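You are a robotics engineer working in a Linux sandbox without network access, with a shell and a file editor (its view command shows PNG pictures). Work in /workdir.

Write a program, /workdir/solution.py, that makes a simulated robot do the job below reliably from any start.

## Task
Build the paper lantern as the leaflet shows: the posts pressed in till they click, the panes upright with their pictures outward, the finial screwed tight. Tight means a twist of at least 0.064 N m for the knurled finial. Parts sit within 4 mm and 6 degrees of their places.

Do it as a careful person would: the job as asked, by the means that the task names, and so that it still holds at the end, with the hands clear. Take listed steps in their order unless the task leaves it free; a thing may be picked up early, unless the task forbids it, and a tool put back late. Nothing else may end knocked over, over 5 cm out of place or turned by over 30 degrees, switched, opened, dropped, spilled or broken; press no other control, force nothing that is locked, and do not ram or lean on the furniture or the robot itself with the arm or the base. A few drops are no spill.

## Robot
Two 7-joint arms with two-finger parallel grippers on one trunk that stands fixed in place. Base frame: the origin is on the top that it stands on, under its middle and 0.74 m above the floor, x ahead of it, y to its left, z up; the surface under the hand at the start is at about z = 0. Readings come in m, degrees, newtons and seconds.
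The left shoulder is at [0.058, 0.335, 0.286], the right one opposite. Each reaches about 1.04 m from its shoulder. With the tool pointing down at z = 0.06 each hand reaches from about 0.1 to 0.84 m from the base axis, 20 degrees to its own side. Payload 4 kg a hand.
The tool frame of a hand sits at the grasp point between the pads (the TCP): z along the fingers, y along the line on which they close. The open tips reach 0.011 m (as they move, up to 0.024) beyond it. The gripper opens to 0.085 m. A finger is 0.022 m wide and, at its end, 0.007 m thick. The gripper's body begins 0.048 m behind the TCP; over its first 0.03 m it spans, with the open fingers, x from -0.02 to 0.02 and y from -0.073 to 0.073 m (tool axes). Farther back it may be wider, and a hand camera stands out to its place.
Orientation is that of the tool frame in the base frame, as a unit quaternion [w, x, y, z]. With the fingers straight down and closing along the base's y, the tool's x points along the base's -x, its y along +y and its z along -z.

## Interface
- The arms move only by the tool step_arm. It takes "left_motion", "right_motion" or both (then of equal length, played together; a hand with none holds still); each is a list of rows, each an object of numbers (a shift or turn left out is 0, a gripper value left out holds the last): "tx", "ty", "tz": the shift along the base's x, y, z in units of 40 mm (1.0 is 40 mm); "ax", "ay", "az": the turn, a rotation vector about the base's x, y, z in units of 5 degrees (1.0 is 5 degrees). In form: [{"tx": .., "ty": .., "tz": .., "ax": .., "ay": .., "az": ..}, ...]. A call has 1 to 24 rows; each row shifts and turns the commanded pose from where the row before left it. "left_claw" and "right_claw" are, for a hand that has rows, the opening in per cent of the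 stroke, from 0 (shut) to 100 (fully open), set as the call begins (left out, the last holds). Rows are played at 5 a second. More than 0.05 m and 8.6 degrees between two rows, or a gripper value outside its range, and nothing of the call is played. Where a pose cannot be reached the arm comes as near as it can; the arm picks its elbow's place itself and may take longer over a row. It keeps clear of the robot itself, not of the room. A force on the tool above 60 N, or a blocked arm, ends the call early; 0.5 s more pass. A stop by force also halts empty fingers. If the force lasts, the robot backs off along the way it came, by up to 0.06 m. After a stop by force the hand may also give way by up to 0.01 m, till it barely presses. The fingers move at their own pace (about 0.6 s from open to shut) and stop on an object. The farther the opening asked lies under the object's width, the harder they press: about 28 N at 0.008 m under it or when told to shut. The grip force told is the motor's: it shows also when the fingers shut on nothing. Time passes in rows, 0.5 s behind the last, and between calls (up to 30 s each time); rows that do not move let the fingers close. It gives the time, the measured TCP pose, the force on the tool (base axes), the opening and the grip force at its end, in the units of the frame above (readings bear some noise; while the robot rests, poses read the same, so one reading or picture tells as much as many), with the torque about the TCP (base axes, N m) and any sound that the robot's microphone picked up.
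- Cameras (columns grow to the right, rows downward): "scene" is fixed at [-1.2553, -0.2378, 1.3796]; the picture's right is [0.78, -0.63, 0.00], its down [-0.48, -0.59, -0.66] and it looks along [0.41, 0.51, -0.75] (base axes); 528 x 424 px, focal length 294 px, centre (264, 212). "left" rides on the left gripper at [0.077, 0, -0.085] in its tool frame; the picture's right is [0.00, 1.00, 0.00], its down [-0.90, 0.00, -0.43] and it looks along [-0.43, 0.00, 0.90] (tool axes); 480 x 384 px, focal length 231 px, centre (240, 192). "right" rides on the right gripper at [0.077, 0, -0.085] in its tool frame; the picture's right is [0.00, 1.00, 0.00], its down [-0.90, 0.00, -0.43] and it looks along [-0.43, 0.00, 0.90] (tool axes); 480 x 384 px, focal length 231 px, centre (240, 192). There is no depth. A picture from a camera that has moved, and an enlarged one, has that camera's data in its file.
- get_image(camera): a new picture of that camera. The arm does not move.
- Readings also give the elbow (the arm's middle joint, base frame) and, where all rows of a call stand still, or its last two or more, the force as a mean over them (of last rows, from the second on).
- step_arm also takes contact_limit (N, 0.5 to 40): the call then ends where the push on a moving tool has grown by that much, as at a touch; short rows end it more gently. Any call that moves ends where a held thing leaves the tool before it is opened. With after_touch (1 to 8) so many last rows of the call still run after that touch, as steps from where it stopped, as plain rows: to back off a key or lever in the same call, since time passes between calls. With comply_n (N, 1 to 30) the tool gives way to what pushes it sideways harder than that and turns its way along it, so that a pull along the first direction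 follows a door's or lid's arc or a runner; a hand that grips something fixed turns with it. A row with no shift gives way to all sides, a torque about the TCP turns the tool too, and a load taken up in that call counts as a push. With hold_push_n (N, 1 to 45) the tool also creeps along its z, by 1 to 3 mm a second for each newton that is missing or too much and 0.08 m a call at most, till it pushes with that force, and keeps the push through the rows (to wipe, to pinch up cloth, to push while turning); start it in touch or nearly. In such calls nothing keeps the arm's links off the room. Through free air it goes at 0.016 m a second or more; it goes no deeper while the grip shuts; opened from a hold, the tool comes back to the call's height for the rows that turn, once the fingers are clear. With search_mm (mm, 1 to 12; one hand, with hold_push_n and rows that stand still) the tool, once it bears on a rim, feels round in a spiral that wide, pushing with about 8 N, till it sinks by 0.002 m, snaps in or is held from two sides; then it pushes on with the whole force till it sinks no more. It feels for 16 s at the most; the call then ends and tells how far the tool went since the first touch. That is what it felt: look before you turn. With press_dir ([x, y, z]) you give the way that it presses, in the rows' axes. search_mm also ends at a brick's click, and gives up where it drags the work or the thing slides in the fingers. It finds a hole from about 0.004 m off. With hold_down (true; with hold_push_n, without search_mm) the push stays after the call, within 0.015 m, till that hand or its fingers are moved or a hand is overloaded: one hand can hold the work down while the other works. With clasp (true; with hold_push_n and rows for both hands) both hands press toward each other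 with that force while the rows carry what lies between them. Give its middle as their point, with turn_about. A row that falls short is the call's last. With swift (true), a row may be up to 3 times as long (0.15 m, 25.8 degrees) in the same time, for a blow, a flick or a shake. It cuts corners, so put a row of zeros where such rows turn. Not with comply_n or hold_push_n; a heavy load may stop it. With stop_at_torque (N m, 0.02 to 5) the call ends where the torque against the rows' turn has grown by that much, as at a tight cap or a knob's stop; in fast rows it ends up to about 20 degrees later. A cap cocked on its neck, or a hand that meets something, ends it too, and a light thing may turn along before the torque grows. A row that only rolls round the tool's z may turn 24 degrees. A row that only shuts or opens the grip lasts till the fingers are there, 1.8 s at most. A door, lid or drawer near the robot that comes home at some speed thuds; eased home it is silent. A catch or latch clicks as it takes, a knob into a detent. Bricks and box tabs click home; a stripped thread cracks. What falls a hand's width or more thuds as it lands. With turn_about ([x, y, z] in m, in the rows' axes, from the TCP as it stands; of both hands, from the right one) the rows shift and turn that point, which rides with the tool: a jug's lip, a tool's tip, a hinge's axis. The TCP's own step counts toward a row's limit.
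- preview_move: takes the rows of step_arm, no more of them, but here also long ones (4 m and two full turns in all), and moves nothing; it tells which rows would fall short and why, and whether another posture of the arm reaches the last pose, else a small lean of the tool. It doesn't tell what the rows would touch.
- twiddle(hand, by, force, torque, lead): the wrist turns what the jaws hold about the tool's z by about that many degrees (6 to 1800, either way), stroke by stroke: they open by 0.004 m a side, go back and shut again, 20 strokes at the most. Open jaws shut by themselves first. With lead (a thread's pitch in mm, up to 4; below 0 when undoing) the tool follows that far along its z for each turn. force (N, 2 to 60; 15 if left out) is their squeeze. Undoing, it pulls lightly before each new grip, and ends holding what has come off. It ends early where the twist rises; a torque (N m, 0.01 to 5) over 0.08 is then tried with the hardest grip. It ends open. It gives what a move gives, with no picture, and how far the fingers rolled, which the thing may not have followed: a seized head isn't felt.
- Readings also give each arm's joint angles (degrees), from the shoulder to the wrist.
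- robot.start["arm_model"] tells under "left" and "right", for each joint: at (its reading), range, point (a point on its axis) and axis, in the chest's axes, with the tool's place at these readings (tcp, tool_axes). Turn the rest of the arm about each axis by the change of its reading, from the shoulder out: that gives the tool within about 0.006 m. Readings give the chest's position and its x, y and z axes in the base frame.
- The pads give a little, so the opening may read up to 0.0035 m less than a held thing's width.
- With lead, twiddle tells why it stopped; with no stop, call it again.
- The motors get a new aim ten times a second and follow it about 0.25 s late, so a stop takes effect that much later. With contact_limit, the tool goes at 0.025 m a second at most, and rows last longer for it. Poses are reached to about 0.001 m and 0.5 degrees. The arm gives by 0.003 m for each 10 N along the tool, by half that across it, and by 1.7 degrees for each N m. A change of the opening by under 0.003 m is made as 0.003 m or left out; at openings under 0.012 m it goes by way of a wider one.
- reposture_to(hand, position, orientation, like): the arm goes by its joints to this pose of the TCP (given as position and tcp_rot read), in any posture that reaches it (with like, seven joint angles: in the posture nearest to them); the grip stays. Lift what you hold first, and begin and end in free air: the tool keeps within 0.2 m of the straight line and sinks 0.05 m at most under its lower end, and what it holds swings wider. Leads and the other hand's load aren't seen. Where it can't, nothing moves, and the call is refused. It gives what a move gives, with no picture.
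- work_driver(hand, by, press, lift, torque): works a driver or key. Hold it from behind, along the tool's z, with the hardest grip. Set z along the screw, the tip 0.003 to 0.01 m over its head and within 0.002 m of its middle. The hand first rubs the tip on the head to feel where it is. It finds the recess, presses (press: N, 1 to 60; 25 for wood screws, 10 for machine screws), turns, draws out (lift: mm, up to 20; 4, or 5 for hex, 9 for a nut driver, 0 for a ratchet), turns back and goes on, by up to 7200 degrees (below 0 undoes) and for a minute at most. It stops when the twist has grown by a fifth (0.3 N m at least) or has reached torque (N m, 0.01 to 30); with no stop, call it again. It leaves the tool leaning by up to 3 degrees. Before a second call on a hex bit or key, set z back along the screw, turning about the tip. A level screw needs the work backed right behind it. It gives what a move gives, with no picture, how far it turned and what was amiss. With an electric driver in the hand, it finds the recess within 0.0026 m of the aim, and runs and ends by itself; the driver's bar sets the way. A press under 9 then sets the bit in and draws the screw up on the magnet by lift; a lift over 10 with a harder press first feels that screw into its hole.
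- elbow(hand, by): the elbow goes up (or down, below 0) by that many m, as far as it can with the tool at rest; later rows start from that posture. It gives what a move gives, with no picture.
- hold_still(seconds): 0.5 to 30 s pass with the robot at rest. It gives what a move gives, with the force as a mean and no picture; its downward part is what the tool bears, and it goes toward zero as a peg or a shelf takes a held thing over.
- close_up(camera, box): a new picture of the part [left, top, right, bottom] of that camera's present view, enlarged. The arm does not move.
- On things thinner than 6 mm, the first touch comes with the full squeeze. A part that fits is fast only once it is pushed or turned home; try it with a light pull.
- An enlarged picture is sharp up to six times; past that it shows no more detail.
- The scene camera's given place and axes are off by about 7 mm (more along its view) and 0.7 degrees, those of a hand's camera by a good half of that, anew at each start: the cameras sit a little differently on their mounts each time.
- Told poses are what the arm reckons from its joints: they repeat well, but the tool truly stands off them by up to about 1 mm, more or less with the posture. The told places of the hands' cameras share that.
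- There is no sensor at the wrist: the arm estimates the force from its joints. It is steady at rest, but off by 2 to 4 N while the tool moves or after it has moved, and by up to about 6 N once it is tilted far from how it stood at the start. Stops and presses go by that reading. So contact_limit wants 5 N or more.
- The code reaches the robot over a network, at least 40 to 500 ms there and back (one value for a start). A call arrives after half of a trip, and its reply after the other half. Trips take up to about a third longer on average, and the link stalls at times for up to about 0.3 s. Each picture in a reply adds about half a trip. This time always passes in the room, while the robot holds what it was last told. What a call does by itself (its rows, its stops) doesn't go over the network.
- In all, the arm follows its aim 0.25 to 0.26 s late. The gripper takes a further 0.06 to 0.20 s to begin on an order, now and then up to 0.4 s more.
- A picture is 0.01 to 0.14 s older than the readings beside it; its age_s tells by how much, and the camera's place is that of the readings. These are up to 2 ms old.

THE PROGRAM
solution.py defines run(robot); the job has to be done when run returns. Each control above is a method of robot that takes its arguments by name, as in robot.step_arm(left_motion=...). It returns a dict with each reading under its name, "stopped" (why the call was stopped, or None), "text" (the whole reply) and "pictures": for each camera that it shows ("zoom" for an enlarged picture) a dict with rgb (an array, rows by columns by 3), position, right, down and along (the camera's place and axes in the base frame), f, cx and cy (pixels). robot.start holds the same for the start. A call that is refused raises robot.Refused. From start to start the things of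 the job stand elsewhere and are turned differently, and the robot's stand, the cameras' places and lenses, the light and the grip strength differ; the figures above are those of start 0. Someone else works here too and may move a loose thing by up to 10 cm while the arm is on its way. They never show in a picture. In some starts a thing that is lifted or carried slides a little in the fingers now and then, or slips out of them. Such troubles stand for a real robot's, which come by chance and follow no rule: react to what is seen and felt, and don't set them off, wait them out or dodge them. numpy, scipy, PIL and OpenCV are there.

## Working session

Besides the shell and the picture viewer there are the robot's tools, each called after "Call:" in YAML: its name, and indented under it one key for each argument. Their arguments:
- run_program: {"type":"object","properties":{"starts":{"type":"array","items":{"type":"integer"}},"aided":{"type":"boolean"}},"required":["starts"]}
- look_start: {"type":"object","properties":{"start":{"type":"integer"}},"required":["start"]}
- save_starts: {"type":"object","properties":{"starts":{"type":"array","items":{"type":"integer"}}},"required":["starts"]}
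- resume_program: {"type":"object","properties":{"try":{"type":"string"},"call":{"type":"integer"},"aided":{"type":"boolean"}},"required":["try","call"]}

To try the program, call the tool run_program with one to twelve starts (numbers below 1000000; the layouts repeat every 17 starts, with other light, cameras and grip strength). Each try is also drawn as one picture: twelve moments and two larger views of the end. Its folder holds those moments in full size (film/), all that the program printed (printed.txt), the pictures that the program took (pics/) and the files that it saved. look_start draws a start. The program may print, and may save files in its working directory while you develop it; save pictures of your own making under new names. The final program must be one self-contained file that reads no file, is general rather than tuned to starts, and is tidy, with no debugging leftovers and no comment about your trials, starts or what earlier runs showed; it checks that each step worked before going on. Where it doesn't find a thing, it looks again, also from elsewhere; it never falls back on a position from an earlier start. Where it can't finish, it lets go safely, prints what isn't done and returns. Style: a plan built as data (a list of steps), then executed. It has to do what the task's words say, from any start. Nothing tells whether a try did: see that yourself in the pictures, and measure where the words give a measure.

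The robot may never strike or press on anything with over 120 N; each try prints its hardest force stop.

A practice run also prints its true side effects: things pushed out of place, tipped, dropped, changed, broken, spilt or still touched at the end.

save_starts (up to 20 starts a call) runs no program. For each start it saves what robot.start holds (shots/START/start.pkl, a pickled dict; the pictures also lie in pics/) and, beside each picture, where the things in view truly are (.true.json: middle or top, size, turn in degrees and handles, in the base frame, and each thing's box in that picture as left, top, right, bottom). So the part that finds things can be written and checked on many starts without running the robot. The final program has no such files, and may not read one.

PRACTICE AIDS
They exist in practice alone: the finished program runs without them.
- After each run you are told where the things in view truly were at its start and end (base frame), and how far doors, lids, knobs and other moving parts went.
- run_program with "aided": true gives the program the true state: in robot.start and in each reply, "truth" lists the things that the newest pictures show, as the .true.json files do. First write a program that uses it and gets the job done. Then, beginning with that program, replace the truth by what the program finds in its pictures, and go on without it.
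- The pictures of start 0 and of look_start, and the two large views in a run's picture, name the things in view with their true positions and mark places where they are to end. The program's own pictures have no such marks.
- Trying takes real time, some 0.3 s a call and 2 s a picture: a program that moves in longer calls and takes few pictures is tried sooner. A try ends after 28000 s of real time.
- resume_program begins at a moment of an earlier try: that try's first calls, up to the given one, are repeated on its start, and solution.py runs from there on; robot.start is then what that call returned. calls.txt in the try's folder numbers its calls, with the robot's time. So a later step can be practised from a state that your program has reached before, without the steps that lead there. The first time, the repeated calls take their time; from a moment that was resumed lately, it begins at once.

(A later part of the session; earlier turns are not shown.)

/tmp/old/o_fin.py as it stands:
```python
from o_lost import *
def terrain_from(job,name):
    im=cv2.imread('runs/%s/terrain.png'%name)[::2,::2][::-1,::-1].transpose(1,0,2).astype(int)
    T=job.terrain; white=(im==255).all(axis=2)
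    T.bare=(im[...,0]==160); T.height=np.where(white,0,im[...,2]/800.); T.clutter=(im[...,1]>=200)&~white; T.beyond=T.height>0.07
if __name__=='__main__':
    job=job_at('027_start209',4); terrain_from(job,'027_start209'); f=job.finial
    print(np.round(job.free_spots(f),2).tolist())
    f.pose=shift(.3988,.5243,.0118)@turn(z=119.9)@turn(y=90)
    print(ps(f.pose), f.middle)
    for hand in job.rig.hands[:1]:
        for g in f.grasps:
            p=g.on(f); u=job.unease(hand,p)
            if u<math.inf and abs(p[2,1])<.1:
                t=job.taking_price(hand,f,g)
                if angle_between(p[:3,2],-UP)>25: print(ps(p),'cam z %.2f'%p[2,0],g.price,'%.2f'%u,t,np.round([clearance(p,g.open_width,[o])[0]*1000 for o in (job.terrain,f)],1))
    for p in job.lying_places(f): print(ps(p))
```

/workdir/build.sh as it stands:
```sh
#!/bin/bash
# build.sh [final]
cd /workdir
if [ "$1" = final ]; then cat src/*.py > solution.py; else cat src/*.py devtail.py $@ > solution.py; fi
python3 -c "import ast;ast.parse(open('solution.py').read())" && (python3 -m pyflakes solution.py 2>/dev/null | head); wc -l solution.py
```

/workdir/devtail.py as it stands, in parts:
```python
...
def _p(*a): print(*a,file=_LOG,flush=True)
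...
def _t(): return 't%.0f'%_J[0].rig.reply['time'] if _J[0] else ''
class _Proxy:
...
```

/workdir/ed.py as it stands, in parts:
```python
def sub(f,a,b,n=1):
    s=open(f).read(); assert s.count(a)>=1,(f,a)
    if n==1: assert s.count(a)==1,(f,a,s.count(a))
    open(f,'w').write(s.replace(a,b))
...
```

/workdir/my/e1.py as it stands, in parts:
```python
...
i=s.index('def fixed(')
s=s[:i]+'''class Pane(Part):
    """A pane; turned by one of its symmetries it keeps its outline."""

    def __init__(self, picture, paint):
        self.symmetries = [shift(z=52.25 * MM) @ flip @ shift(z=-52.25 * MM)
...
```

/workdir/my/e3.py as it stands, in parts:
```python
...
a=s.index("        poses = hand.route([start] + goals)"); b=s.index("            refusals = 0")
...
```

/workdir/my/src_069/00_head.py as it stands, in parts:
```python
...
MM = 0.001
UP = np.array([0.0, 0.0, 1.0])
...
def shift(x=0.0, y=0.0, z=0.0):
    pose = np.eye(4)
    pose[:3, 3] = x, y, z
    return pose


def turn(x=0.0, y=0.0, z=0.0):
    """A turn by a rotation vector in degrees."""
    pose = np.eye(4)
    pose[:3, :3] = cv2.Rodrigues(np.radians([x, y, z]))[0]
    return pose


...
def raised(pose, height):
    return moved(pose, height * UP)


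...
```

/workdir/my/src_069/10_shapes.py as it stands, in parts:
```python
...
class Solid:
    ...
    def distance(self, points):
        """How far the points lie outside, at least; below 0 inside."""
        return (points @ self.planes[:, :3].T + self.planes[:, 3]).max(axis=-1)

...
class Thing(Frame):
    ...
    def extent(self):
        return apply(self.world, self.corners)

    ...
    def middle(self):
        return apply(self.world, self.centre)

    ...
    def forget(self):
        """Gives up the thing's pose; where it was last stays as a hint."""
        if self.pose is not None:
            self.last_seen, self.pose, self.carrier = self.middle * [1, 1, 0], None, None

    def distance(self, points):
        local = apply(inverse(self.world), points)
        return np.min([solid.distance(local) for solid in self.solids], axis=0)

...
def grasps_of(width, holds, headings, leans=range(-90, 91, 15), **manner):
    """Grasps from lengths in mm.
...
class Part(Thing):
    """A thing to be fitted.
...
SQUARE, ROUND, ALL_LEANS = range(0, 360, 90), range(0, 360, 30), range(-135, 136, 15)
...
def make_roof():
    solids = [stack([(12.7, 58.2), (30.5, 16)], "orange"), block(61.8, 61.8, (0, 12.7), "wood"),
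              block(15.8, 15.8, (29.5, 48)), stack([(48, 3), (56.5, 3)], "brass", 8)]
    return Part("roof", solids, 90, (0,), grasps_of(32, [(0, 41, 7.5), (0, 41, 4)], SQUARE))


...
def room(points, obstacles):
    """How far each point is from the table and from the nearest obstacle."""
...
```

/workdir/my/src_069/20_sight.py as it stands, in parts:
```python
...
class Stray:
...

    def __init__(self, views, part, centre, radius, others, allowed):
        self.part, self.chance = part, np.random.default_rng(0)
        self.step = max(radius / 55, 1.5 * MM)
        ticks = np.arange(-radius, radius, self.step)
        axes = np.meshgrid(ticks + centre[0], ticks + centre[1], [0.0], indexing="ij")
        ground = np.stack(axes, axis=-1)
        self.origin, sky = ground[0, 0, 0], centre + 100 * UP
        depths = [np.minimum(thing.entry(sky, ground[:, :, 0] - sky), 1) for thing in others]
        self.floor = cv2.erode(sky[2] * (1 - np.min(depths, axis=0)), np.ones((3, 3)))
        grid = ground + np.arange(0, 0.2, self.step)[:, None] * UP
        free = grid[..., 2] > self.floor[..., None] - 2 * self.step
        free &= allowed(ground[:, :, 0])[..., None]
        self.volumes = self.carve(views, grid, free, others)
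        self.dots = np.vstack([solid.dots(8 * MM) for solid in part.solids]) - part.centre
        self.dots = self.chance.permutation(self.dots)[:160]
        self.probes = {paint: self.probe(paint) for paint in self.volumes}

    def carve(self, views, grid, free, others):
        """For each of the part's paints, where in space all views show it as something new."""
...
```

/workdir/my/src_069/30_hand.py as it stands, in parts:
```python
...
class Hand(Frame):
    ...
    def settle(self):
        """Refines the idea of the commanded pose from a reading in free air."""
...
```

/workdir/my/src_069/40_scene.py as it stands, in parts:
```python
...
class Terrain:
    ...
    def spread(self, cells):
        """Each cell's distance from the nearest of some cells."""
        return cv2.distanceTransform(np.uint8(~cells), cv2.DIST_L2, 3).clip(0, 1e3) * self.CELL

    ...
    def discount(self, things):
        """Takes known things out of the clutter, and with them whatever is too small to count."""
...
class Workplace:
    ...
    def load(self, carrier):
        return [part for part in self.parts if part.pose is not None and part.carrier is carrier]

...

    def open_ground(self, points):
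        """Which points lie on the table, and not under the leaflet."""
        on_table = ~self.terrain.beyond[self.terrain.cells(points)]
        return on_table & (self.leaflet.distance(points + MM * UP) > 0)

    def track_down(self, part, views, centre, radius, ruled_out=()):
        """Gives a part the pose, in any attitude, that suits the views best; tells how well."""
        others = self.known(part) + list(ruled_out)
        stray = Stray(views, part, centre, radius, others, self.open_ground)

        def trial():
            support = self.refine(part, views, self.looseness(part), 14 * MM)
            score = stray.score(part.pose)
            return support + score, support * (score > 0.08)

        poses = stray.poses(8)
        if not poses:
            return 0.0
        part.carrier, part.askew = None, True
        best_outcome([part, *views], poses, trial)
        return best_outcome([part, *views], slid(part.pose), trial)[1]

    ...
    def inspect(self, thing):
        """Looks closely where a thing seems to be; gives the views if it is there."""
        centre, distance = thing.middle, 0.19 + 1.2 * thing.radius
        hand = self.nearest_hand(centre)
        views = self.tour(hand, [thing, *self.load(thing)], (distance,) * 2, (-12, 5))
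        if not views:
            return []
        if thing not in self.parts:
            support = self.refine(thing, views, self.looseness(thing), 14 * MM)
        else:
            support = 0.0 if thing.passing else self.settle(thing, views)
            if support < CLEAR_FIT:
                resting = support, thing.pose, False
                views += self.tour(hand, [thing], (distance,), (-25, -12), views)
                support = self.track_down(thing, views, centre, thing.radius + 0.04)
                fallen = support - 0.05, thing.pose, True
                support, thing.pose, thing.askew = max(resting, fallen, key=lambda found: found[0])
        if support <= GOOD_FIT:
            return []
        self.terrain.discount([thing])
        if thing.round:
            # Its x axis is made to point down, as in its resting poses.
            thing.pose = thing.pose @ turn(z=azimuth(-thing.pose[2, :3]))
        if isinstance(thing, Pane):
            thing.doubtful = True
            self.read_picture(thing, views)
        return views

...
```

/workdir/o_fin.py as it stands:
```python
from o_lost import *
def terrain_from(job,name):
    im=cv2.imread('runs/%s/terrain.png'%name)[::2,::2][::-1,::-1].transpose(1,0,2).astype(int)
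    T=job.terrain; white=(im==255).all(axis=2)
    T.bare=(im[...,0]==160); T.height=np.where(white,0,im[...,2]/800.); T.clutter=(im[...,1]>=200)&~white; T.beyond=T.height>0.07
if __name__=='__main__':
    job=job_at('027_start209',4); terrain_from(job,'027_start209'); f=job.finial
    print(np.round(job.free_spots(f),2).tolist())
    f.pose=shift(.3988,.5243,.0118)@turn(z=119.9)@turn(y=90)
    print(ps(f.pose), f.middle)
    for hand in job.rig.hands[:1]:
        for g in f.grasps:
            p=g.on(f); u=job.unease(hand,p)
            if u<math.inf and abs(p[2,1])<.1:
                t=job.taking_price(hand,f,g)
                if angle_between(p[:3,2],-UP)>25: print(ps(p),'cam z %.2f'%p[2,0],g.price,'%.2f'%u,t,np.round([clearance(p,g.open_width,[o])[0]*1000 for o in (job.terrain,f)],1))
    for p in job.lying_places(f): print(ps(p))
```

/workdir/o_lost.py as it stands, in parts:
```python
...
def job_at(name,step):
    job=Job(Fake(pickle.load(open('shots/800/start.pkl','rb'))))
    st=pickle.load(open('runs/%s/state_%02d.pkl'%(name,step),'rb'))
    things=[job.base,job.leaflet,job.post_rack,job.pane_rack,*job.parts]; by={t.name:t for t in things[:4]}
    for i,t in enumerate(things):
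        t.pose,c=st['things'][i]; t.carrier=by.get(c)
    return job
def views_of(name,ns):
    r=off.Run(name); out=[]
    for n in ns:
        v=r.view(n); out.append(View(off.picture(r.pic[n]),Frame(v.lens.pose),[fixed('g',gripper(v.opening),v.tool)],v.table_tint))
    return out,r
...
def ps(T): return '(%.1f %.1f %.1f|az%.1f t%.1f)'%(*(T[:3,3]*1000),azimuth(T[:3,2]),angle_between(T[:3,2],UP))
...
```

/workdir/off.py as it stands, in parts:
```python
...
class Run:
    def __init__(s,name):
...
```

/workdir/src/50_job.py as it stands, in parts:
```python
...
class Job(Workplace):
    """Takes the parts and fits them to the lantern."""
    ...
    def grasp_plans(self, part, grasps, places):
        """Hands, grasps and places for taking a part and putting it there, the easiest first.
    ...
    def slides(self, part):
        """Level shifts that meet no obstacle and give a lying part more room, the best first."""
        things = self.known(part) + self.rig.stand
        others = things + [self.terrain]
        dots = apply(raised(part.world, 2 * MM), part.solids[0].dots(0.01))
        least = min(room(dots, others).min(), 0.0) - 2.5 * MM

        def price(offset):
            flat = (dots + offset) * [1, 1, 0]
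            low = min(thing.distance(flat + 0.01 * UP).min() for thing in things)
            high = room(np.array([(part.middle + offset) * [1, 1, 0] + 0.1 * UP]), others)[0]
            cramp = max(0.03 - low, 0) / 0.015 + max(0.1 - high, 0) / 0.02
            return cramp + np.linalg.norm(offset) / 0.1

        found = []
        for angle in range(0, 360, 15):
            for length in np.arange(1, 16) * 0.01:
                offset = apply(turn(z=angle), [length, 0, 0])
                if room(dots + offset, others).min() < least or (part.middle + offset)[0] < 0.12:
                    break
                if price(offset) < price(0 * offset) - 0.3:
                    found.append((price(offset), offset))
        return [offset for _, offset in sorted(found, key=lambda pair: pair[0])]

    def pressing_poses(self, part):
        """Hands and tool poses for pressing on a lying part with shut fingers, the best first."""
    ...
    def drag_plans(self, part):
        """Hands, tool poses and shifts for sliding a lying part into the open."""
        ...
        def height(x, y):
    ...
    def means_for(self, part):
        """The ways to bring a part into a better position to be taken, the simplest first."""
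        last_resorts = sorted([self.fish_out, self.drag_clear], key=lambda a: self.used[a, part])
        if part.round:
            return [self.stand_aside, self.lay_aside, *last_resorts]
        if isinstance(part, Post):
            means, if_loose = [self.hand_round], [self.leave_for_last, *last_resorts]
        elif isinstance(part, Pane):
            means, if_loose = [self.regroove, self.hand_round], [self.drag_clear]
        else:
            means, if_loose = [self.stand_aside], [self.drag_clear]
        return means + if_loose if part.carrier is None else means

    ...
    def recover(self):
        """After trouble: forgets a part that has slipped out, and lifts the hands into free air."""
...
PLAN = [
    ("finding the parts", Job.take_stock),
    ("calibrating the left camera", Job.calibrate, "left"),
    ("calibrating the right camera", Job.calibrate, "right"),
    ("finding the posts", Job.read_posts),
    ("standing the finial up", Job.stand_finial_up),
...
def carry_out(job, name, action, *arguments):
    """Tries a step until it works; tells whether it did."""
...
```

View /workdir/my/a.png

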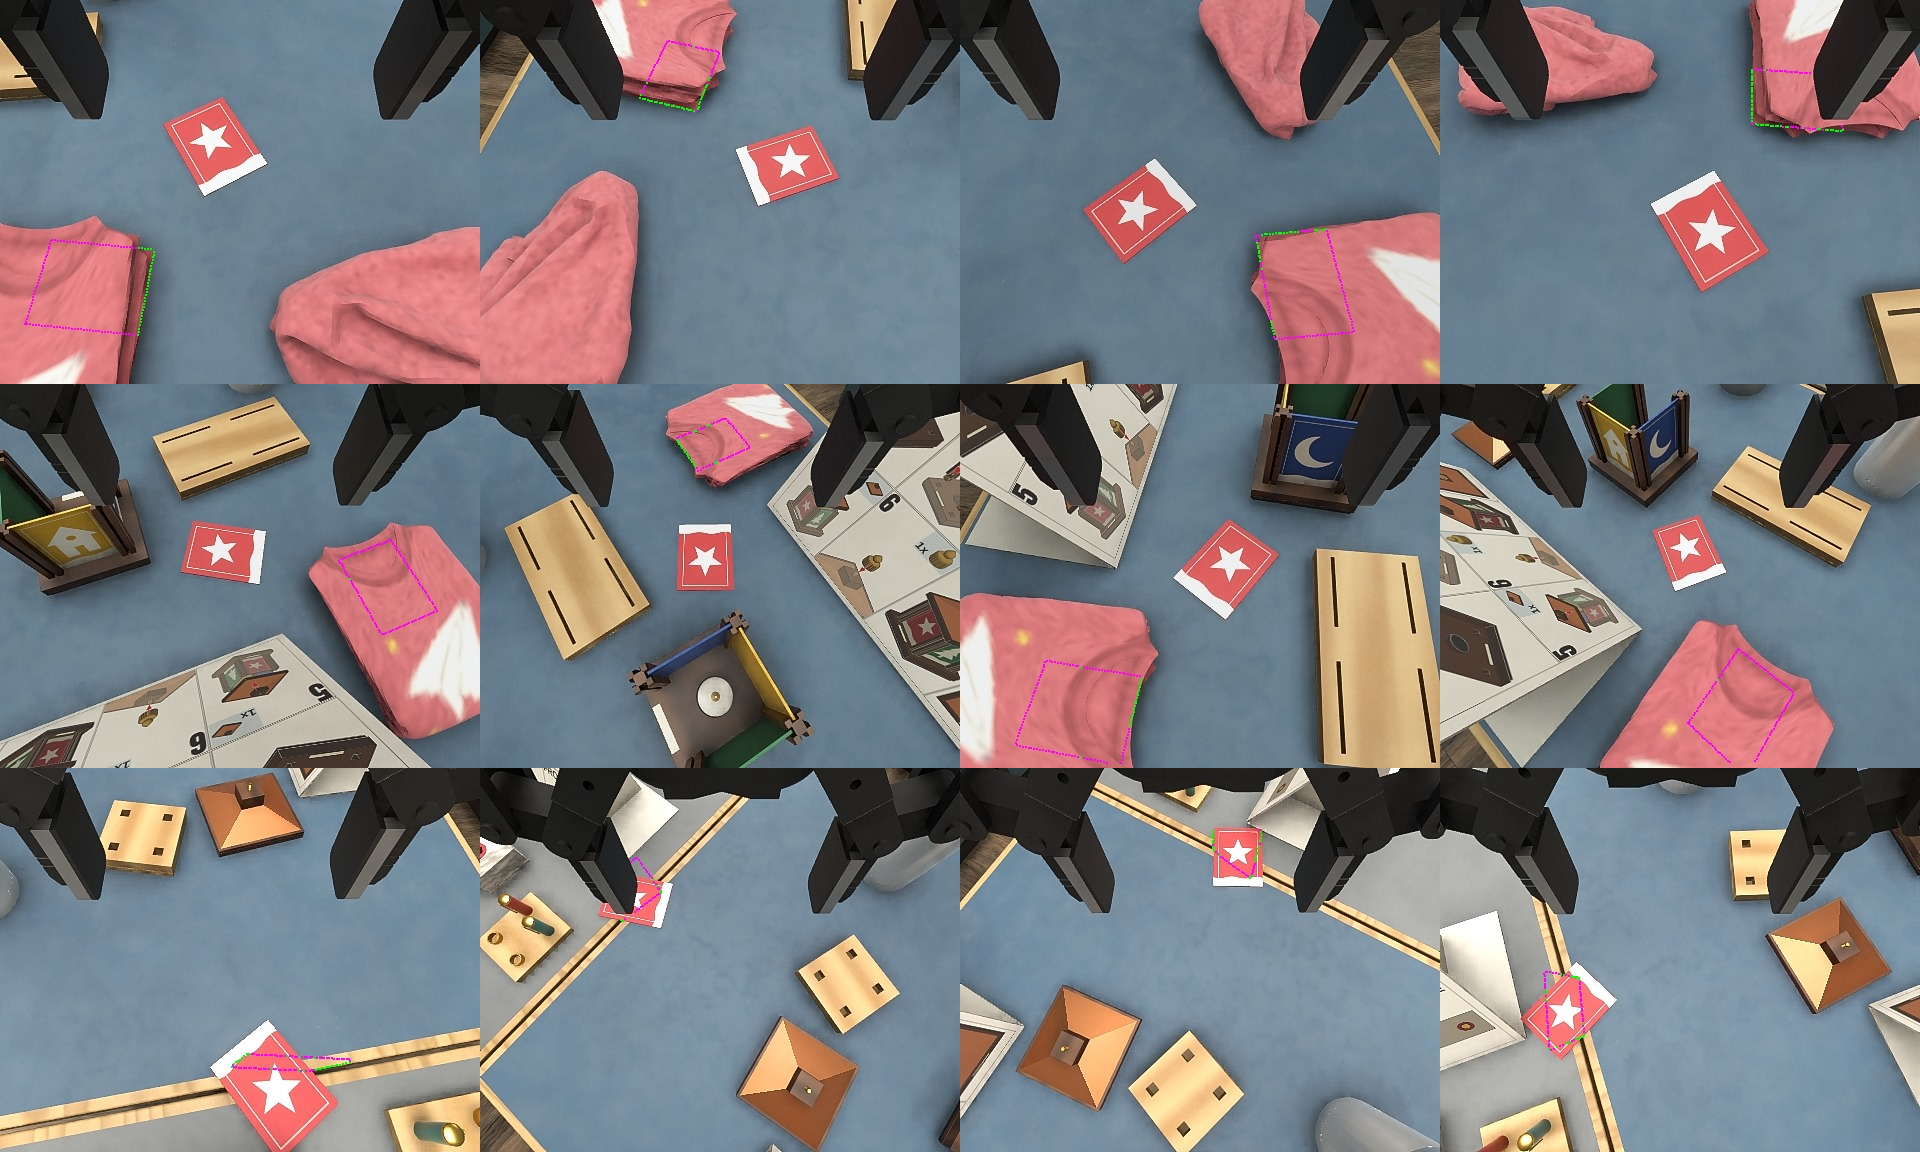

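```bash
cd /workdir && python3 - <<'E'
import cv2,numpy as np
ims=[cv2.imread(f) for f in('runs/074_start358/fits/111.jpg','runs/074_start358/fits/114.jpg')]
w=max(i.shape[1] for i in ims)
cv2.imwrite('my/a.png',np.vstack([np.pad(i,((0,0),(0,w-i.shape[1]),(0,0))) for i in ims]))
E
grep -l "roof has left" runs/*/printed.txt | wc -l; for f in $(grep -l "roof has left" runs/*/printed.txt); do d=$(dirname $f); echo $d $(grep -c "DROP roof" $d/log.txt 2>/dev/null) $(tail -1 $f | cut -c1-60); done; ls -d runs/*_start* | wc -l
```

```text
18
runs/020_start139 0 Not done: putting on the finial; screwing the finial tight;
runs/025_start174 1 The lantern is built.
runs/025_start179 1 Not done: putting on the roof; putting on the finial; screwi
runs/025_start180 1 The lantern is built.
runs/026_start205 0 The lantern is built.
runs/027_start207 1 The lantern is built.
runs/027_start209 1 The lantern is built.
runs/027_start210 1 The lantern is built.
runs/027_start211 1 The lantern is built.
runs/027_start214 1 Not done: putting on the finial; screwing the finial tight;
runs/027_start216 1 The lantern is built.
runs/027_start217 1 The lantern is built.
runs/031_start237 0 The lantern is built.
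runs/040_start274 0 The lantern is built.
runs/069_start1068 The lantern is built.
runs/074_start357 1 The lantern is built.
runs/074_start358 1 Not done: putting on the roof; putting on the finial; screwi
runs/074_start365 0 The lantern is built.
321
```

View /workdir/my/a.png

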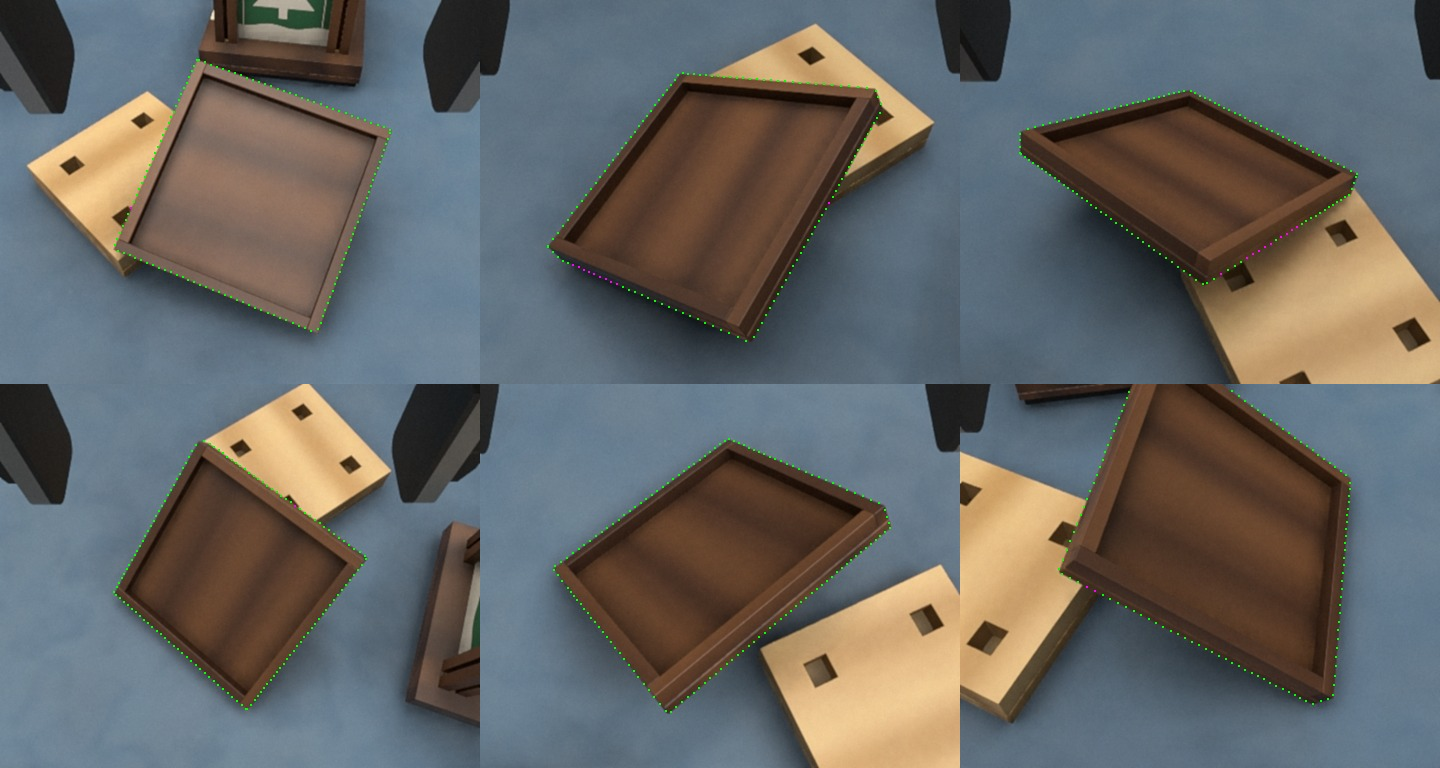

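```bash
cd /workdir && cat ed.py && cat > e_75.py <<'E'
from ed import *
sub(S,'''    return Part("roof", solids, 90, (0,), grasps_of(32, [(0, 41, 7.5), (0, 41, 4)], SQUARE))
''','''    grasps = grasps_of(32, [(0, 41, 7.5), (0, 41, 4)], SQUARE)
    by_the_skirt = [dataclasses.replace(grasp, pose=turn(z=angle) @ grasp.pose) for angle in SQUARE
                    for grasp in grasps_of(7, [(58.3, 0, -3)], (0, 180), (180,), plunge=9 * MM)]
    return Part("roof", solids, 90, (0,), grasps, by_the_skirt)
''')
sub(V,'''    def __init__(self, views, part, centre, radius, others, allowed):''','''    def __init__(self, views, part, centre, radius, others, odds):''')
sub(V,'''        free &= allowed(ground[:, :, 0])[..., None]
        self.volumes = self.carve(views, grid, free, others)
''','''        self.volumes = self.carve(views, grid, free * odds(part, ground), others)
''')
sub(W,'''    def open_ground(self, points):
        """Which points lie on the table, and not under the leaflet."""
        on_table = ~self.terrain.beyond[self.terrain.cells(points)]
        return on_table & (self.leaflet.distance(points + MM * UP) > 0)
''','''    def odds(self, part, points):
        """How likely a part is at some points: less on clutter, not at all under the leaflet.

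        Beyond the table's edge only a pane counts, which may lie across it.
        """
        cells, overhang = self.terrain.cells(points), 0.06 * isinstance(part, Pane)
        on_table = self.terrain.spread(~self.terrain.beyond)[cells] <= overhang
        in_the_open = self.leaflet.distance(points + MM * UP) > 0
        return on_table * in_the_open * np.where(self.terrain.clutter[cells], 0.4, 1.0)
''')
sub(W,'others, self.open_ground)','others, self.odds)')
sub(W,'''            support = 0.0 if thing.passing else self.settle(thing, views)''','''            support = 0.0 if isinstance(thing, (Post, Pane)) else self.settle(thing, views)''')
sub(W,'''        self.terrain.discount([thing])
        if thing.round:''','''        self.terrain.discount([thing])
        thing.pose = raised(thing.pose, max(-thing.extent[:, 2].min(), 0.0))
        if thing.round:''')
sub(J,'''            means, if_loose = [self.stand_aside], [self.drag_clear]''','''            means, if_loose = [self.stand_aside, self.hand_round], [self.drag_clear]''')
E
python3 e_75.py && grep -n "open_ground\|allowed" src/*.py; cat > o_t75.py <<'E'
from o_fin import *
import off
for name,ns,c in(('074_start361',None,None),('074_start364',None,None)):
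    r=off.Run(name); print(name,[n for n in r.pic if (630<n<660 or 880<n<900 if name.endswith('1') else 585<n<603)])
E
python3 o_t75.py; grep -n "STEP\|#6[45][0-9]" runs/074_start358/log.txt | tail -32 | cut -c1-200; cat o_calls.py; ls *resume* my/*res* 2>/dev/null
```

```text
def sub(f,a,b,n=1):
    s=open(f).read(); assert s.count(a)>=1,(f,a)
    if n==1: assert s.count(a)==1,(f,a,s.count(a))
    open(f,'w').write(s.replace(a,b))
H,S,V,A,W,J=['src/%s.py'%n for n in('00_head','10_shapes','20_sight','30_hand','40_scene','50_job')]
074_start361 [631, 635, 638, 641, 645, 650, 656, 882, 885, 889, 894, 897]
074_start364 [590, 594, 597, 601]
1:STEP finding the parts t0 call 0
25:STEP calibrating the left camera t43 call 27
46:STEP calibrating the right camera t71 call 42
72:STEP finding the posts t105 call 63
78:STEP standing the finial up t114 call 70
150:STEP pressing in post 1 t218 call 137
179:STEP pressing in post 2 t264 call 169
228:STEP pressing in post 3 t348 call 223
257:STEP pressing in post 4 t392 call 255
288:STEP setting in the tea light t440 call 289
437:STEP finding the panes t678 call 444
455:STEP sliding in the house pane t696 call 458
487:STEP sliding in the moon pane t748 call 491
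518:STEP sliding in the tree pane t796 call 524
547:STEP sliding in the star pane t838 call 555
612:STEP putting on the roof t936 call 627
624:      #640 t954.4 step l n4 {'left_claw': 0.0} P[377.5, -83.5, 56.7] F[0.8, 2.1, 1.2] w32.0/40 J43,46,-15,89,15,47,20 
625:      #642 t956.1 step l n5  P[377.9, -83.3, 86.7] F[1.0, 0.5, -2.4] w32.0/39 J43,43,-16,88,14,51,20 
626:      #644 t958.6 step l n5  P[346.8, -10.7, 220.5] F[-0.4, -0.2, -1.2] w32.0/39 J36,25,-20,93,9,64,28 
628:      #645 t960.7 step l n3 {'left_claw': 54.1} P[331.8, 25.8, 222.5] F[2.4, 0.5, 0.8] w46.1/0 J32,20,-21,100,8,62,31 
629:      #646 t962.4 step l n4 {'left_claw': 0.0} P[331.8, 25.7, 222.6] F[2.5, 0.3, 0.7] w0.0/31 J32,20,-21,100,8,62,31 
631:      #648 t964.1 step l n4 {'left_claw': 100.0} P[347.9, -73.3, 297.3] F[1.9, 0.6, 0.1] w85.0/0 J42,28,-20,74,9,80,18 
632:      #651 t967.0 step l n9 {'left_claw': 100.0} P[270.5, -6.2, 297.7] F[2.7, 0.2, -0.6] w85.0/0 J30,17,-37,92,10,75,78 
633:      #652 t968.8 step l n5 {'left_claw': 100.0} P[231.7, 26.1, 297.5] F[2.3, 0.3, 0.3] w85.0/0 J23,10,-45,100,8,72,111 
635:      #655 t974.4 step l n11  P[271.6, 181.4, 332.4] F[0.3, -0.2, 0.2] w85.0/0 J4,-7,-26,108,-4,79,74 
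636:      #656 t977.1 step l n11  P[311.4, 336.0, 367.6] F[0.1, -0.1, -0.3] w85.0/0 J-16,-9,-11,103,-2,85,31 
637:      #657 t980.0 step l n11  P[350.3, 491.5, 402.1] F[1.2, 0.5, 0.6] w85.0/0 J-30,1,-1,88,0,89,-22 
638:      #658 t981.7 step l n6  P[370.4, 569.8, 419.6] F[1.4, -2.4, 0.0] w85.0/0 J-32,10,6,75,0,94,-52 
1917:STEP letting go t3482 call 2201
import sys,glob,os,itertools
d='runs/'+sys.argv[1]; lo=int(sys.argv[2]); hi=int(sys.argv[3])
L=[l.split() for l in open(d+'/calls.txt') if l[0].isdigit()]
ns=[int(l[0]) for l in L if l[3] in('get_image','close_up')]
fs=sorted((f for f in glob.glob(d+'/pics/*.png') if not os.path.basename(f).startswith('000')),key=lambda f:int(os.path.basename(f).split('_')[0]))
P=dict(zip(ns,[os.path.basename(f)[:-4] for f in fs]))
out=[]
for k,g in itertools.groupby([l for l in L if lo<=int(l[0])<=hi],key=lambda l:(l[3],P.get(int(l[0])))):
    g=list(g); out.append('%s:%s%s'%(g[0][0],'['+k[1]+']' if k[1] else k[0][:4],'x%d'%len(g) if len(g)>1 else ''))
print(' '.join(out))
mk_resume.py
my/x_resume.py
```

```bash
cd /workdir && cat mk_resume.py; cat my/x_resume.py | cut -c1-200 | head -30; cat > o_t75.py <<'E'
from o_fin import *
for name,ns,c in(('074_start361',[638,641],(.38,.52)),('074_start361',[638,641,645],(.38,.52)),('074_start361',[885,889],(.39,.17)),('074_start361',[885,889,894,897],(.39,.17)),('074_start364',[590,594],(.3,-.5)),('074_start364',[590,594,597,601],(.3,-.5))):
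    job=job_at(name,14); terrain_from(job,name); p=job.panes['star']; p.forget()
    views,_=views_of(name,ns)
    s=job.track_down(p,views,np.array([*c,0]),.22); print(name,ns,'%.2f'%s,p.pose is not None and (ps(p.pose),p.middle.round(3)))
    if name.endswith('4') and len(ns)==4:
        p.pose=raised(p.pose,max(-p.extent[:,2].min(),0)); p.doubtful=True
        print('grasp',next(job.grasp_plans(p,p.passing,[raised(p.world,.1)]),None))
        r=next(job.drag_plans(p),None); print('drag',r and (r[0].name,ps(r[1]),r[2]))
E
python3 o_t75.py
```

```text
# mk_resume.py N_SEATED X Y [steps] : harness that takes stock anew, with N posts seated and the next one lost near X,Y
import pickle,sys
st=pickle.load(open('runs/060_start1042/state_06.pkl','rb'))
n,x,y=int(sys.argv[1]),float(sys.argv[2]),float(sys.argv[3]); steps=int(sys.argv[4]) if len(sys.argv)>4 else 1
open('my/x_resume.py','w').write('''

def run(robot):
    pics={h:robot.get_image(camera=h)['pictures'][h] for h in('left','right')}
    class R:
        Refused=robot.Refused
        start={**robot.start,'arm_model':%r,'pictures':pics}
        def __getattr__(s,k): return getattr(robot,k)
    job=Job(_Proxy(R())); _J[0]=job; n=%d
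    try:
        job.recover()
        for step in PLAN[:3]: carry_out(job,*step)
        for i in range(n): job.posts[i].pose,job.posts[i].carrier=SOCKETS[i],job.base
        post=job.posts[n]; post.pose,post.carrier=shift(%r,%r,.1),None; post.forget()
        for step in PLAN[3:4]+PLAN[5+n:5+n+%d]:
            if not carry_out(job,*step): print('failed',step[0]); break
    finally: _p('END',_t()); _pk.dump(_TR,open('truth.pkl','wb'))
ATTEMPTS=3
'''%(st['start']['arm_model'],n,x,y,steps))


def run(robot):
    pics={h:robot.get_image(camera=h)['pictures'][h] for h in('left','right')}
    class R:
        Refused=robot.Refused
        start={**robot.start,'arm_model':{'left': {'at': [13.5, 34.42, -27.85, 59.72, 15.28, 88.99, 142.73], 'range': [[-175.0, 175.0], [-126.0, 126.0], [-175.0, 175.0], [2.0, 145.0], [-175.0, 175.0],
        def __getattr__(s,k): return getattr(robot,k)
    job=Job(_Proxy(R())); _J[0]=job; n=1
    try:
        job.recover()
        for step in PLAN[:3]: carry_out(job,*step)
        for i in range(n): job.posts[i].pose,job.posts[i].carrier=SOCKETS[i],job.base
        post=job.posts[n]; post.pose,post.carrier=shift(0.16,-0.34,.1),None; post.forget()
        for step in PLAN[3:4]+PLAN[5+n:5+n+3]:
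            if not carry_out(job,*step): print('failed',step[0]); break
    finally: _p('END',_t()); _pk.dump(_TR,open('truth.pkl','wb'))
ATTEMPTS=3
074_start361 [638, 641] 0.00 ('(375.2 516.6 0.5|az-150.5 t91.2)', array([ 0.33 ,  0.491, -0.001]))
074_start361 [638, 641, 645] 0.58 ('(296.0 546.5 6.3|az-60.5 t92.2)', array([0.322, 0.501, 0.004]))
074_start361 [885, 889] 0.97 ('(405.1 209.5 0.0|az-119.2 t89.3)', array([0.38 , 0.164, 0.001]))
074_start361 [885, 889, 894, 897] 0.95 ('(404.8 209.4 0.3|az-119.2 t90.2)', array([0.379, 0.164, 0.   ]))
074_start364 [590, 594] 0.94 ('(398.6 -659.8 2.0|az118.3 t90.7)', array([ 0.374, -0.614,  0.001]))
074_start364 [590, 594, 597, 601] 0.95 ('(349.0 -567.8 0.8|az-61.7 t89.0)', array([ 0.374, -0.614,  0.002]))
grasp None
drag ('right', '(362.4 -580.1 28.4|az-120.0 t140.0)', array([0.00258819, 0.00965926, 0.        ]))
```

```bash
cd /workdir && cat > e_76.py <<'E'
from ed import *
sub(W,'''        thing.pose = raised(thing.pose, max(-thing.extent[:, 2].min(), 0.0))
''','')
sub(W,'''            score = stray.score(part.pose)
''','''            part.pose = raised(part.pose, max(-part.extent[:, 2].min(), 0.0))
            score = stray.score(part.pose)
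''')
E
python3 e_76.py; cat >> o_t75.py <<'E'
print(np.round(job.slides(p)[:12],3).tolist())
print(job.terrain.height[job.terrain.cells(np.array([[.37,y,0] for y in np.arange(-.5,-.7,-.02)]))].round(2))
print([(h.name,ps(t)) for h,t in itertools.islice(job.pressing_poses(p),6)])
E
python3 o_t75.py
```

```text
074_start361 [638, 641] 0.95 ('(375.5 516.6 3.9|az-150.5 t91.4)', array([0.33 , 0.491, 0.003]))
074_start361 [638, 641, 645] 0.97 ('(375.1 516.0 2.9|az-150.4 t90.7)', array([0.33 , 0.49 , 0.002]))
074_start361 [885, 889] 0.97 ('(405.2 209.5 2.2|az-119.2 t89.3)', array([0.38 , 0.164, 0.003]))
074_start361 [885, 889, 894, 897] 0.94 ('(404.8 209.4 2.0|az-119.2 t90.2)', array([0.379, 0.164, 0.002]))
074_start364 [590, 594] 0.94 ('(398.6 -659.8 3.1|az118.3 t90.7)', array([ 0.374, -0.614,  0.002]))
074_start364 [590, 594, 597, 601] 0.95 ('(349.0 -567.8 1.4|az-61.7 t89.0)', array([ 0.374, -0.614,  0.002]))
grasp None
drag ('right', '(362.4 -580.1 28.4|az-120.0 t140.0)', array([0.00258819, 0.00965926, 0.        ]))
[[0.003, 0.01, 0.0], [0.0, 0.01, 0.0], [-0.003, 0.01, 0.0], [-0.01, 0.017, 0.0], [0.017, 0.01, 0.0], [0.014, 0.014, 0.0], [0.01, 0.017, 0.0], [0.005, 0.019, 0.0], [0.0, 0.02, 0.0], [-0.005, 0.019, 0.0], [-0.014, 0.014, 0.0], [-0.017, 0.01, 0.0]]
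[0.   0.   0.   0.   0.   0.   0.11 0.23 0.3  0.3 ]
[('right', '(362.4 -580.1 28.4|az-120.0 t140.0)'), ('right', '(363.8 -580.0 28.8|az-120.5 t136.0)'), ('right', '(361.8 -578.9 28.8|az-119.5 t136.0)'), ('right', '(358.9 -579.2 28.4|az-90.0 t140.0)'), ('right', '(360.0 -578.4 28.8|az-90.5 t136.0)'), ('right', '(357.8 -578.4 28.8|az-89.5 t136.0)')]
```

```bash
cd /workdir && cat > e_77.py <<'E'
from ed import *
sub(J,'''        least = min(room(dots, others).min(), 0.0) - 2.5 * MM

        def price(offset):
            flat = (dots + offset) * [1, 1, 0]
            low = min(thing.distance(flat + 0.01 * UP).min() for thing in things)
''','''        least = min(room(dots, things).min(), 0.0) - 2.5 * MM
        leeway = self.terrain.spread(self.terrain.height > 0)
        least_height = min(self.terrain.distance(dots).min(), 0.0) - 2.5 * MM

        def price(offset):
            flat = (dots + offset) * [1, 1, 0]
            low = min(leeway[self.terrain.cells(flat)].min(),
                      *(thing.distance(flat + 0.01 * UP).min() for thing in things))
''')
sub(J,'''                if room(dots + offset, others).min() < least or (part.middle + offset)[0] < 0.12:
                    break
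''','''                if (room(dots + offset, things).min() < least or (part.middle + offset)[0] < 0.12
                        or self.terrain.distance(dots + offset).min() < least_height):
                    break
''')
E
python3 e_77.py; python3 o_t75.py | tail -4 | cut -c1-300
cat > mk_res2.py <<'E'
# mk_res2.py RUN STEP PART X Y NSTEPS : harness that restores a step's state, with one part lost near X,Y
import pickle,sys,base64,zlib
from o_fin import *
name,step,part,x,y,n=sys.argv[1],int(sys.argv[2]),sys.argv[3],float(sys.argv[4]),float(sys.argv[5]),int(sys.argv[6])
st=pickle.load(open('runs/%s/state_%02d.pkl'%(name,step),'rb')); job=job_at(name,step); terrain_from(job,name); T=job.terrain
L=lambda a:None if a is None else np.asarray(a).tolist()
data=dict(things={i:(L(p),c) for i,(p,c) in st['things'].items()},hands=[[L(v) for v in h] for h in st['hands']],arm=st['start']['arm_model'],T={k:L(getattr(T,k)) for k in('bare','height','clutter','beyond')})
open('my/x_resume.py','w').write('''

def run(robot):
    import json,zlib,base64
    D=json.loads(zlib.decompress(base64.b64decode(%r)))
    pics={h:robot.get_image(camera=h)['pictures'][h] for h in('left','right')}
    class R:
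        Refused=robot.Refused
        start={**robot.start,'arm_model':D['arm'],'pictures':pics}
        def __getattr__(s,k): return getattr(robot,k)
    job=Job(_Proxy(R())); _J[0]=job
    things=[job.base,job.leaflet,job.post_rack,job.pane_rack,*job.parts]; by={t.name:t for t in things[:4]}
    for i,t in enumerate(things):
        p,c=D['things'][str(i)]; t.pose=None if p is None else np.array(p); t.carrier=by.get(c)
    for h,(l,t,m) in zip(job.rig.hands,D['hands']): h.lens.pose,h.table_tint=np.array(l),np.array(t)
    for k,v in D['T'].items(): setattr(job.terrain,k,np.array(v))
    part=next(p for p in job.parts if p.name==%r); part.pose,part.carrier=shift(%r,%r,.1),None; part.forget()
    try:
        job.recover()
        for step in PLAN[%d:%d]:
            if not carry_out(job,*step): print('failed',step[0]); break
    finally: _p('END',_t()); _pk.dump(_TR,open('truth.pkl','wb'))
ATTEMPTS=4
'''%(base64.b64encode(zlib.compress(json.dumps(data).encode())),part,x,y,step,step+n))
E
python3 mk_res2.py 074_start358 15 roof .35 -.01 1 && ./build.sh my/x_resume.py; sed -n 640,648p runs/074_start358/calls.txt | cut -c1-100
```

```text
drag ('right', '(362.4 -580.1 28.4|az-120.0 t140.0)', array([0.0258819 , 0.09659258, 0.        ]))
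[[0.026, 0.097, 0.0], [0.0, 0.1, 0.0], [-0.026, 0.097, 0.0], [0.028, 0.106, 0.0], [0.0, 0.11, 0.0], [-0.028, 0.106, 0.0], [0.055, 0.095, 0.0], [-0.055, 0.095, 0.0], [-0.06, 0.104, 0.0], [0.06, 0.104, 0.0], [0.031, 0.116, 0.0], [0.0, 0.12, 0.0]]
[0.   0.   0.   0.   0.   0.   0.11 0.23 0.3  0.3 ]
[('right', '(362.4 -580.1 28.4|az-120.0 t140.0)'), ('right', '(363.8 -580.0 28.8|az-120.5 t136.0)'), ('right', '(361.8 -578.9 28.8|az-119.5 t136.0)'), ('right', '(358.9 -579.2 28.4|az-90.0 t140.0)'), ('right', '(360.0 -578.4 28.8|az-90.5 t136.0)'), ('right', '(357.8 -578.4 28.8|az-89.5 t136.0)')]
2937 solution.py
640 954.4 s step_arm
641 954.5 s preview_move
642 956.1 s step_arm
643 956.3 s preview_move
644 958.6 s step_arm
645 960.7 s step_arm
646 962.4 s step_arm
647 962.7 s preview_move
648 964.1 s step_arm
```

Call:
resume_program:
  try: "074_start358"
  call: 646
  aided: true

```text
start 358: the program ran to its end; ended at 1256 s after 216 calls; force stops 0; side effects: none; picture: runs/075_start358/film.png
truly, at the start (base frame, m): battery tea light middle [0.242, -0.278, 0.019], turned 176.0 degrees; star pane middle [0.268, 0.406, 0.058], turned -90.0 degrees; tree pane middle [0.194, 0.29, 0.058], turned -90.0 degrees; moon pane middle [0.194, 0.406, 0.058], turned -90.0 degrees; house pane middle [0.274, 0.29, 0.058], turned -90.0 degrees; lantern roof middle [0.378, -0.084, 0.029], turned -174.0 degrees; grooved post middle [0.211, -0.047, 0.069], turned -126.0 degrees; grooved post middle [0.259, -0.082, 0.069], turned -126.0 degrees; grooved post middle [0.176, -0.096, 0.069], turned -126.0 degrees; grooved post middle [0.224, -0.131, 0.069], turned -126.0 degrees; knurled finial middle [0.437, 0.181, 0.012], turned 46.0 degrees; folded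 pink t-shirt middle [0.539, 0.435, 0.031], turned 91.0 degrees; leaflet middle [0.604, 0.08, 0.133], turned -90.0 degrees; folded pink t-shirt middle [0.54, 0.443, 0.01], turned 89.0 degrees; post rack middle [0.218, -0.089, 0.011], turned -126.0 degrees; lantern base middle [0.3, 0.1, 0.013], turned -90.0 degrees
truly, at the end (base frame, m): battery tea light middle [0.301, 0.1, 0.039], turned 83.0 degrees; star pane middle [0.255, 0.1, 0.078], turned -90.0 degrees; tree pane middle [0.299, 0.056, 0.078], turned 0.0 degrees; moon pane middle [0.3, 0.146, 0.078], turned -180.0 degrees; house pane middle [0.344, 0.101, 0.078], turned 90.0 degrees; lantern roof middle [0.301, 0.1, 0.153], turned 90.0 degrees; grooved post middle [0.345, 0.145, 0.073], turned -90.0 degrees; grooved post middle [0.345, 0.055, 0.073], turned -90.0 degrees; grooved post middle [0.255, 0.055, 0.073], turned -90.0 degrees; grooved post middle [0.255, 0.145, 0.073], turned -91.0 degrees; lantern base middle [0.3, 0.1, 0.013], turned -90.0 degrees; post rack middle [0.217, -0.088, 0.011], turned -126.0 degrees; leaflet middle [0.604, 0.08, 0.133], turned -90.0 degrees; pane rack middle [0.232, 0.347, 0.011], turned -90.0 degrees
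```

```bash
cd /workdir && cat runs/075_start358/printed.txt; grep -v "^      #" runs/075_start358/log.txt | cut -c1-210 | head -70
```

```text
STEP putting on the roof t962 call 0
   track001 t983 roof 0.31 (489.2 -45.7 78.0|y-64.4 t75.8) [516. -48.  85.] r0.22 views 2 call 11 cpu2.2 true [([0.302, -0.106, 0.026], 154)]
   track002 t993 roof 0.97 (303.2 -118.6 52.5|y-105.0 t153.2) [ 302. -106.   27.] r0.22 views 4 call 18 cpu3.4 true [([0.302, -0.106, 0.026], 154)]
   search roof (313.3 -124.7 0.0|y70.3 t0.0) 0.01
   track003 t1008 roof 0.69 (297.7 -117.0 53.3|y-105.1 t153.5) [ 296. -104.   28.] r0.13 views 3 call 29 cpu3.3 true [([0.302, -0.106, 0.026], 154)]
   TROUBLE t1008 no hand can take the roof where it is
  > stand_aside roof t1008
   TROUBLE t1008 no hand can take the roof where it is
  > hand_round roof t1008
   grasp roof right pick (355.5 -140.2 69.0|y-105.1 t153.5) strain 0.50 place (355.5 -140.2 169.0|y-105.1 t153.5) strain 0.00 cpu0.1
   fit004 t1022 roof 0.93 (303.4 -117.3 52.6|y-104.9 t153.9) | roof[5.6,-0.5,-0.8,-0.4,0.1,0.2] cpu0.0
   home_in [-0.  -0.5 -1. ] -> [-0.  -0.5 -1. ] ang 0.31
   fit005 t1026 roof 0.93 (303.0 -117.2 53.1|y-105.1 t153.5) | roof[-0.4,0.3,0.6,0.4,0,-0.1] cpu0.0
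  > present right t1031
   fit006 t1042 roof 0.92 (418.6 -37.0 219.8|y58.3 t89.6) | roof[0.3,0.7,-8.7,0.8,-0.4,-0.3] cpu0.1
   fit007 t1042 roof 0.94 (418.6 -37.0 220.8|y70.5 t89.6) | roof[-0.7,0.7,3.3,0.7,-0.4,-0.1] cpu0.1
   fit008 t1042 roof 0.47 (419.4 -17.0 223.3|y-83.6 t91.8) | roof[-2.1,0.4,-0.8,-0.1,1.8,-0.2] cpu0.1
   grasp roof left pick (419.4 22.3 226.1|y88.8 t105.4) strain 0.00 place (295.3 99.8 184.9|y-0.1 t165.2) strain 0.00 cpu0.4
   fit009 t1046 roof 0.95 (419.2 -36.0 219.1|y64.2 t89.7) | roof[1.8,-0.6,1.1,0.2,0,-0.1] cpu0.0
   home_in [ 0.1 -0.1  0.3] -> [ 0.1 -0.1  0.3] ang 0.12
   fit010 t1050 roof 0.91 (419.2 -36.0 219.1|y77.0 t89.3) | roof[-0.3,0,-0.1,0,-0.4,0] cpu0.0
   fit011 t1066 base 0.00 (299.7 100.0 1.6|y-0.1 t0.2) post 0.00  post 0.00  post 0.00  post 0.00  | base[0,0,0,0,0,0] cpu0.0
   search base (299.7 100.0 0.0|y0.0 t0.0) 0.11
   fit012 t1086 base 0.88 (298.8 99.9 -0.1|y-0.1 t0.0) | base[-0.9,-0.1,-0.1,0,0,-0.1] cpu0.1
   fit013 t1104 base 0.00 (298.8 99.9 -0.1|y-0.1 t0.0) post 0.00  post 0.00  post 0.00  post 0.00  | base[0,0,0,0,0,0] cpu0.0
   search base (298.8 99.9 0.0|y0.0 t0.0) 0.11
   fit014 t1124 base 0.88 (299.2 100.0 -0.1|y-0.1 t0.0) | base[0.4,0.1,-0.1,0,0,-0.1] cpu0.1
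   fit015 t1142 base 0.00 (299.2 100.0 -0.1|y-0.1 t0.0) post 0.00  post 0.00  post 0.00  post 0.00  | base[0,0,0,0,0,0] cpu0.0
   search base (299.2 100.0 0.0|y0.0 t0.0) 0.11
   fit016 t1164 base 0.90 (298.9 99.9 -0.1|y-0.1 t0.0) | base[-0.3,-0.1,-0.1,0,0,-0.1] cpu0.1
   fit017 t1181 base 0.00 (298.9 99.9 -0.1|y-0.1 t0.0) post 0.00  post 0.00  post 0.00  post 0.00  | base[0,0,0,0,0,0] cpu0.0
   search base (298.9 99.9 0.0|y0.0 t0.0) 0.11
   fit018 t1202 base 0.88 (298.9 99.9 -0.1|y-0.1 t0.0) | base[0,0,-0.1,0,0,-0.1] cpu0.1
   meas019 t1236 roof 0.83 (321.3 227.9 214.4|y25.5 t3.5) 0.00/0.68/0.93/0.91/0.92/0.80 inhand [-0.7, 0.6, 7.2] [-0.2, 1.7, 0.1] base (300.2 99.7 0.1|y-0.1 t0.1) views 2
   meas020 t1247 roof 0.89 (301.2 101.1 148.2|y-0.1 t0.1) 0.00/0.70/0.96/0.68/0.95/0.94 inhand [-0.5, 0.9, 7.4] [-0.1, 1.7, 0.3] base (300.0 99.5 0.2|y-0.1 t0.1) views 2
   home_in [-0.4  0.  -0. ] -> [-0.4  0.  -0. ] ang 0.11
   fit021 t1255 roof 0.96 (300.4 99.3 124.2|y0.1 t0.1) base 0.35  post 0.81  post 0.72  post 0.00  post 0.82  | base[0.1,-0.3,0,0,0.1,0.1] View[-0.5,-0.3,0.3,0,0,0] roof[0.2,0.2,0,0.1,0.1,0.1] cpu0.2
END t1255
```

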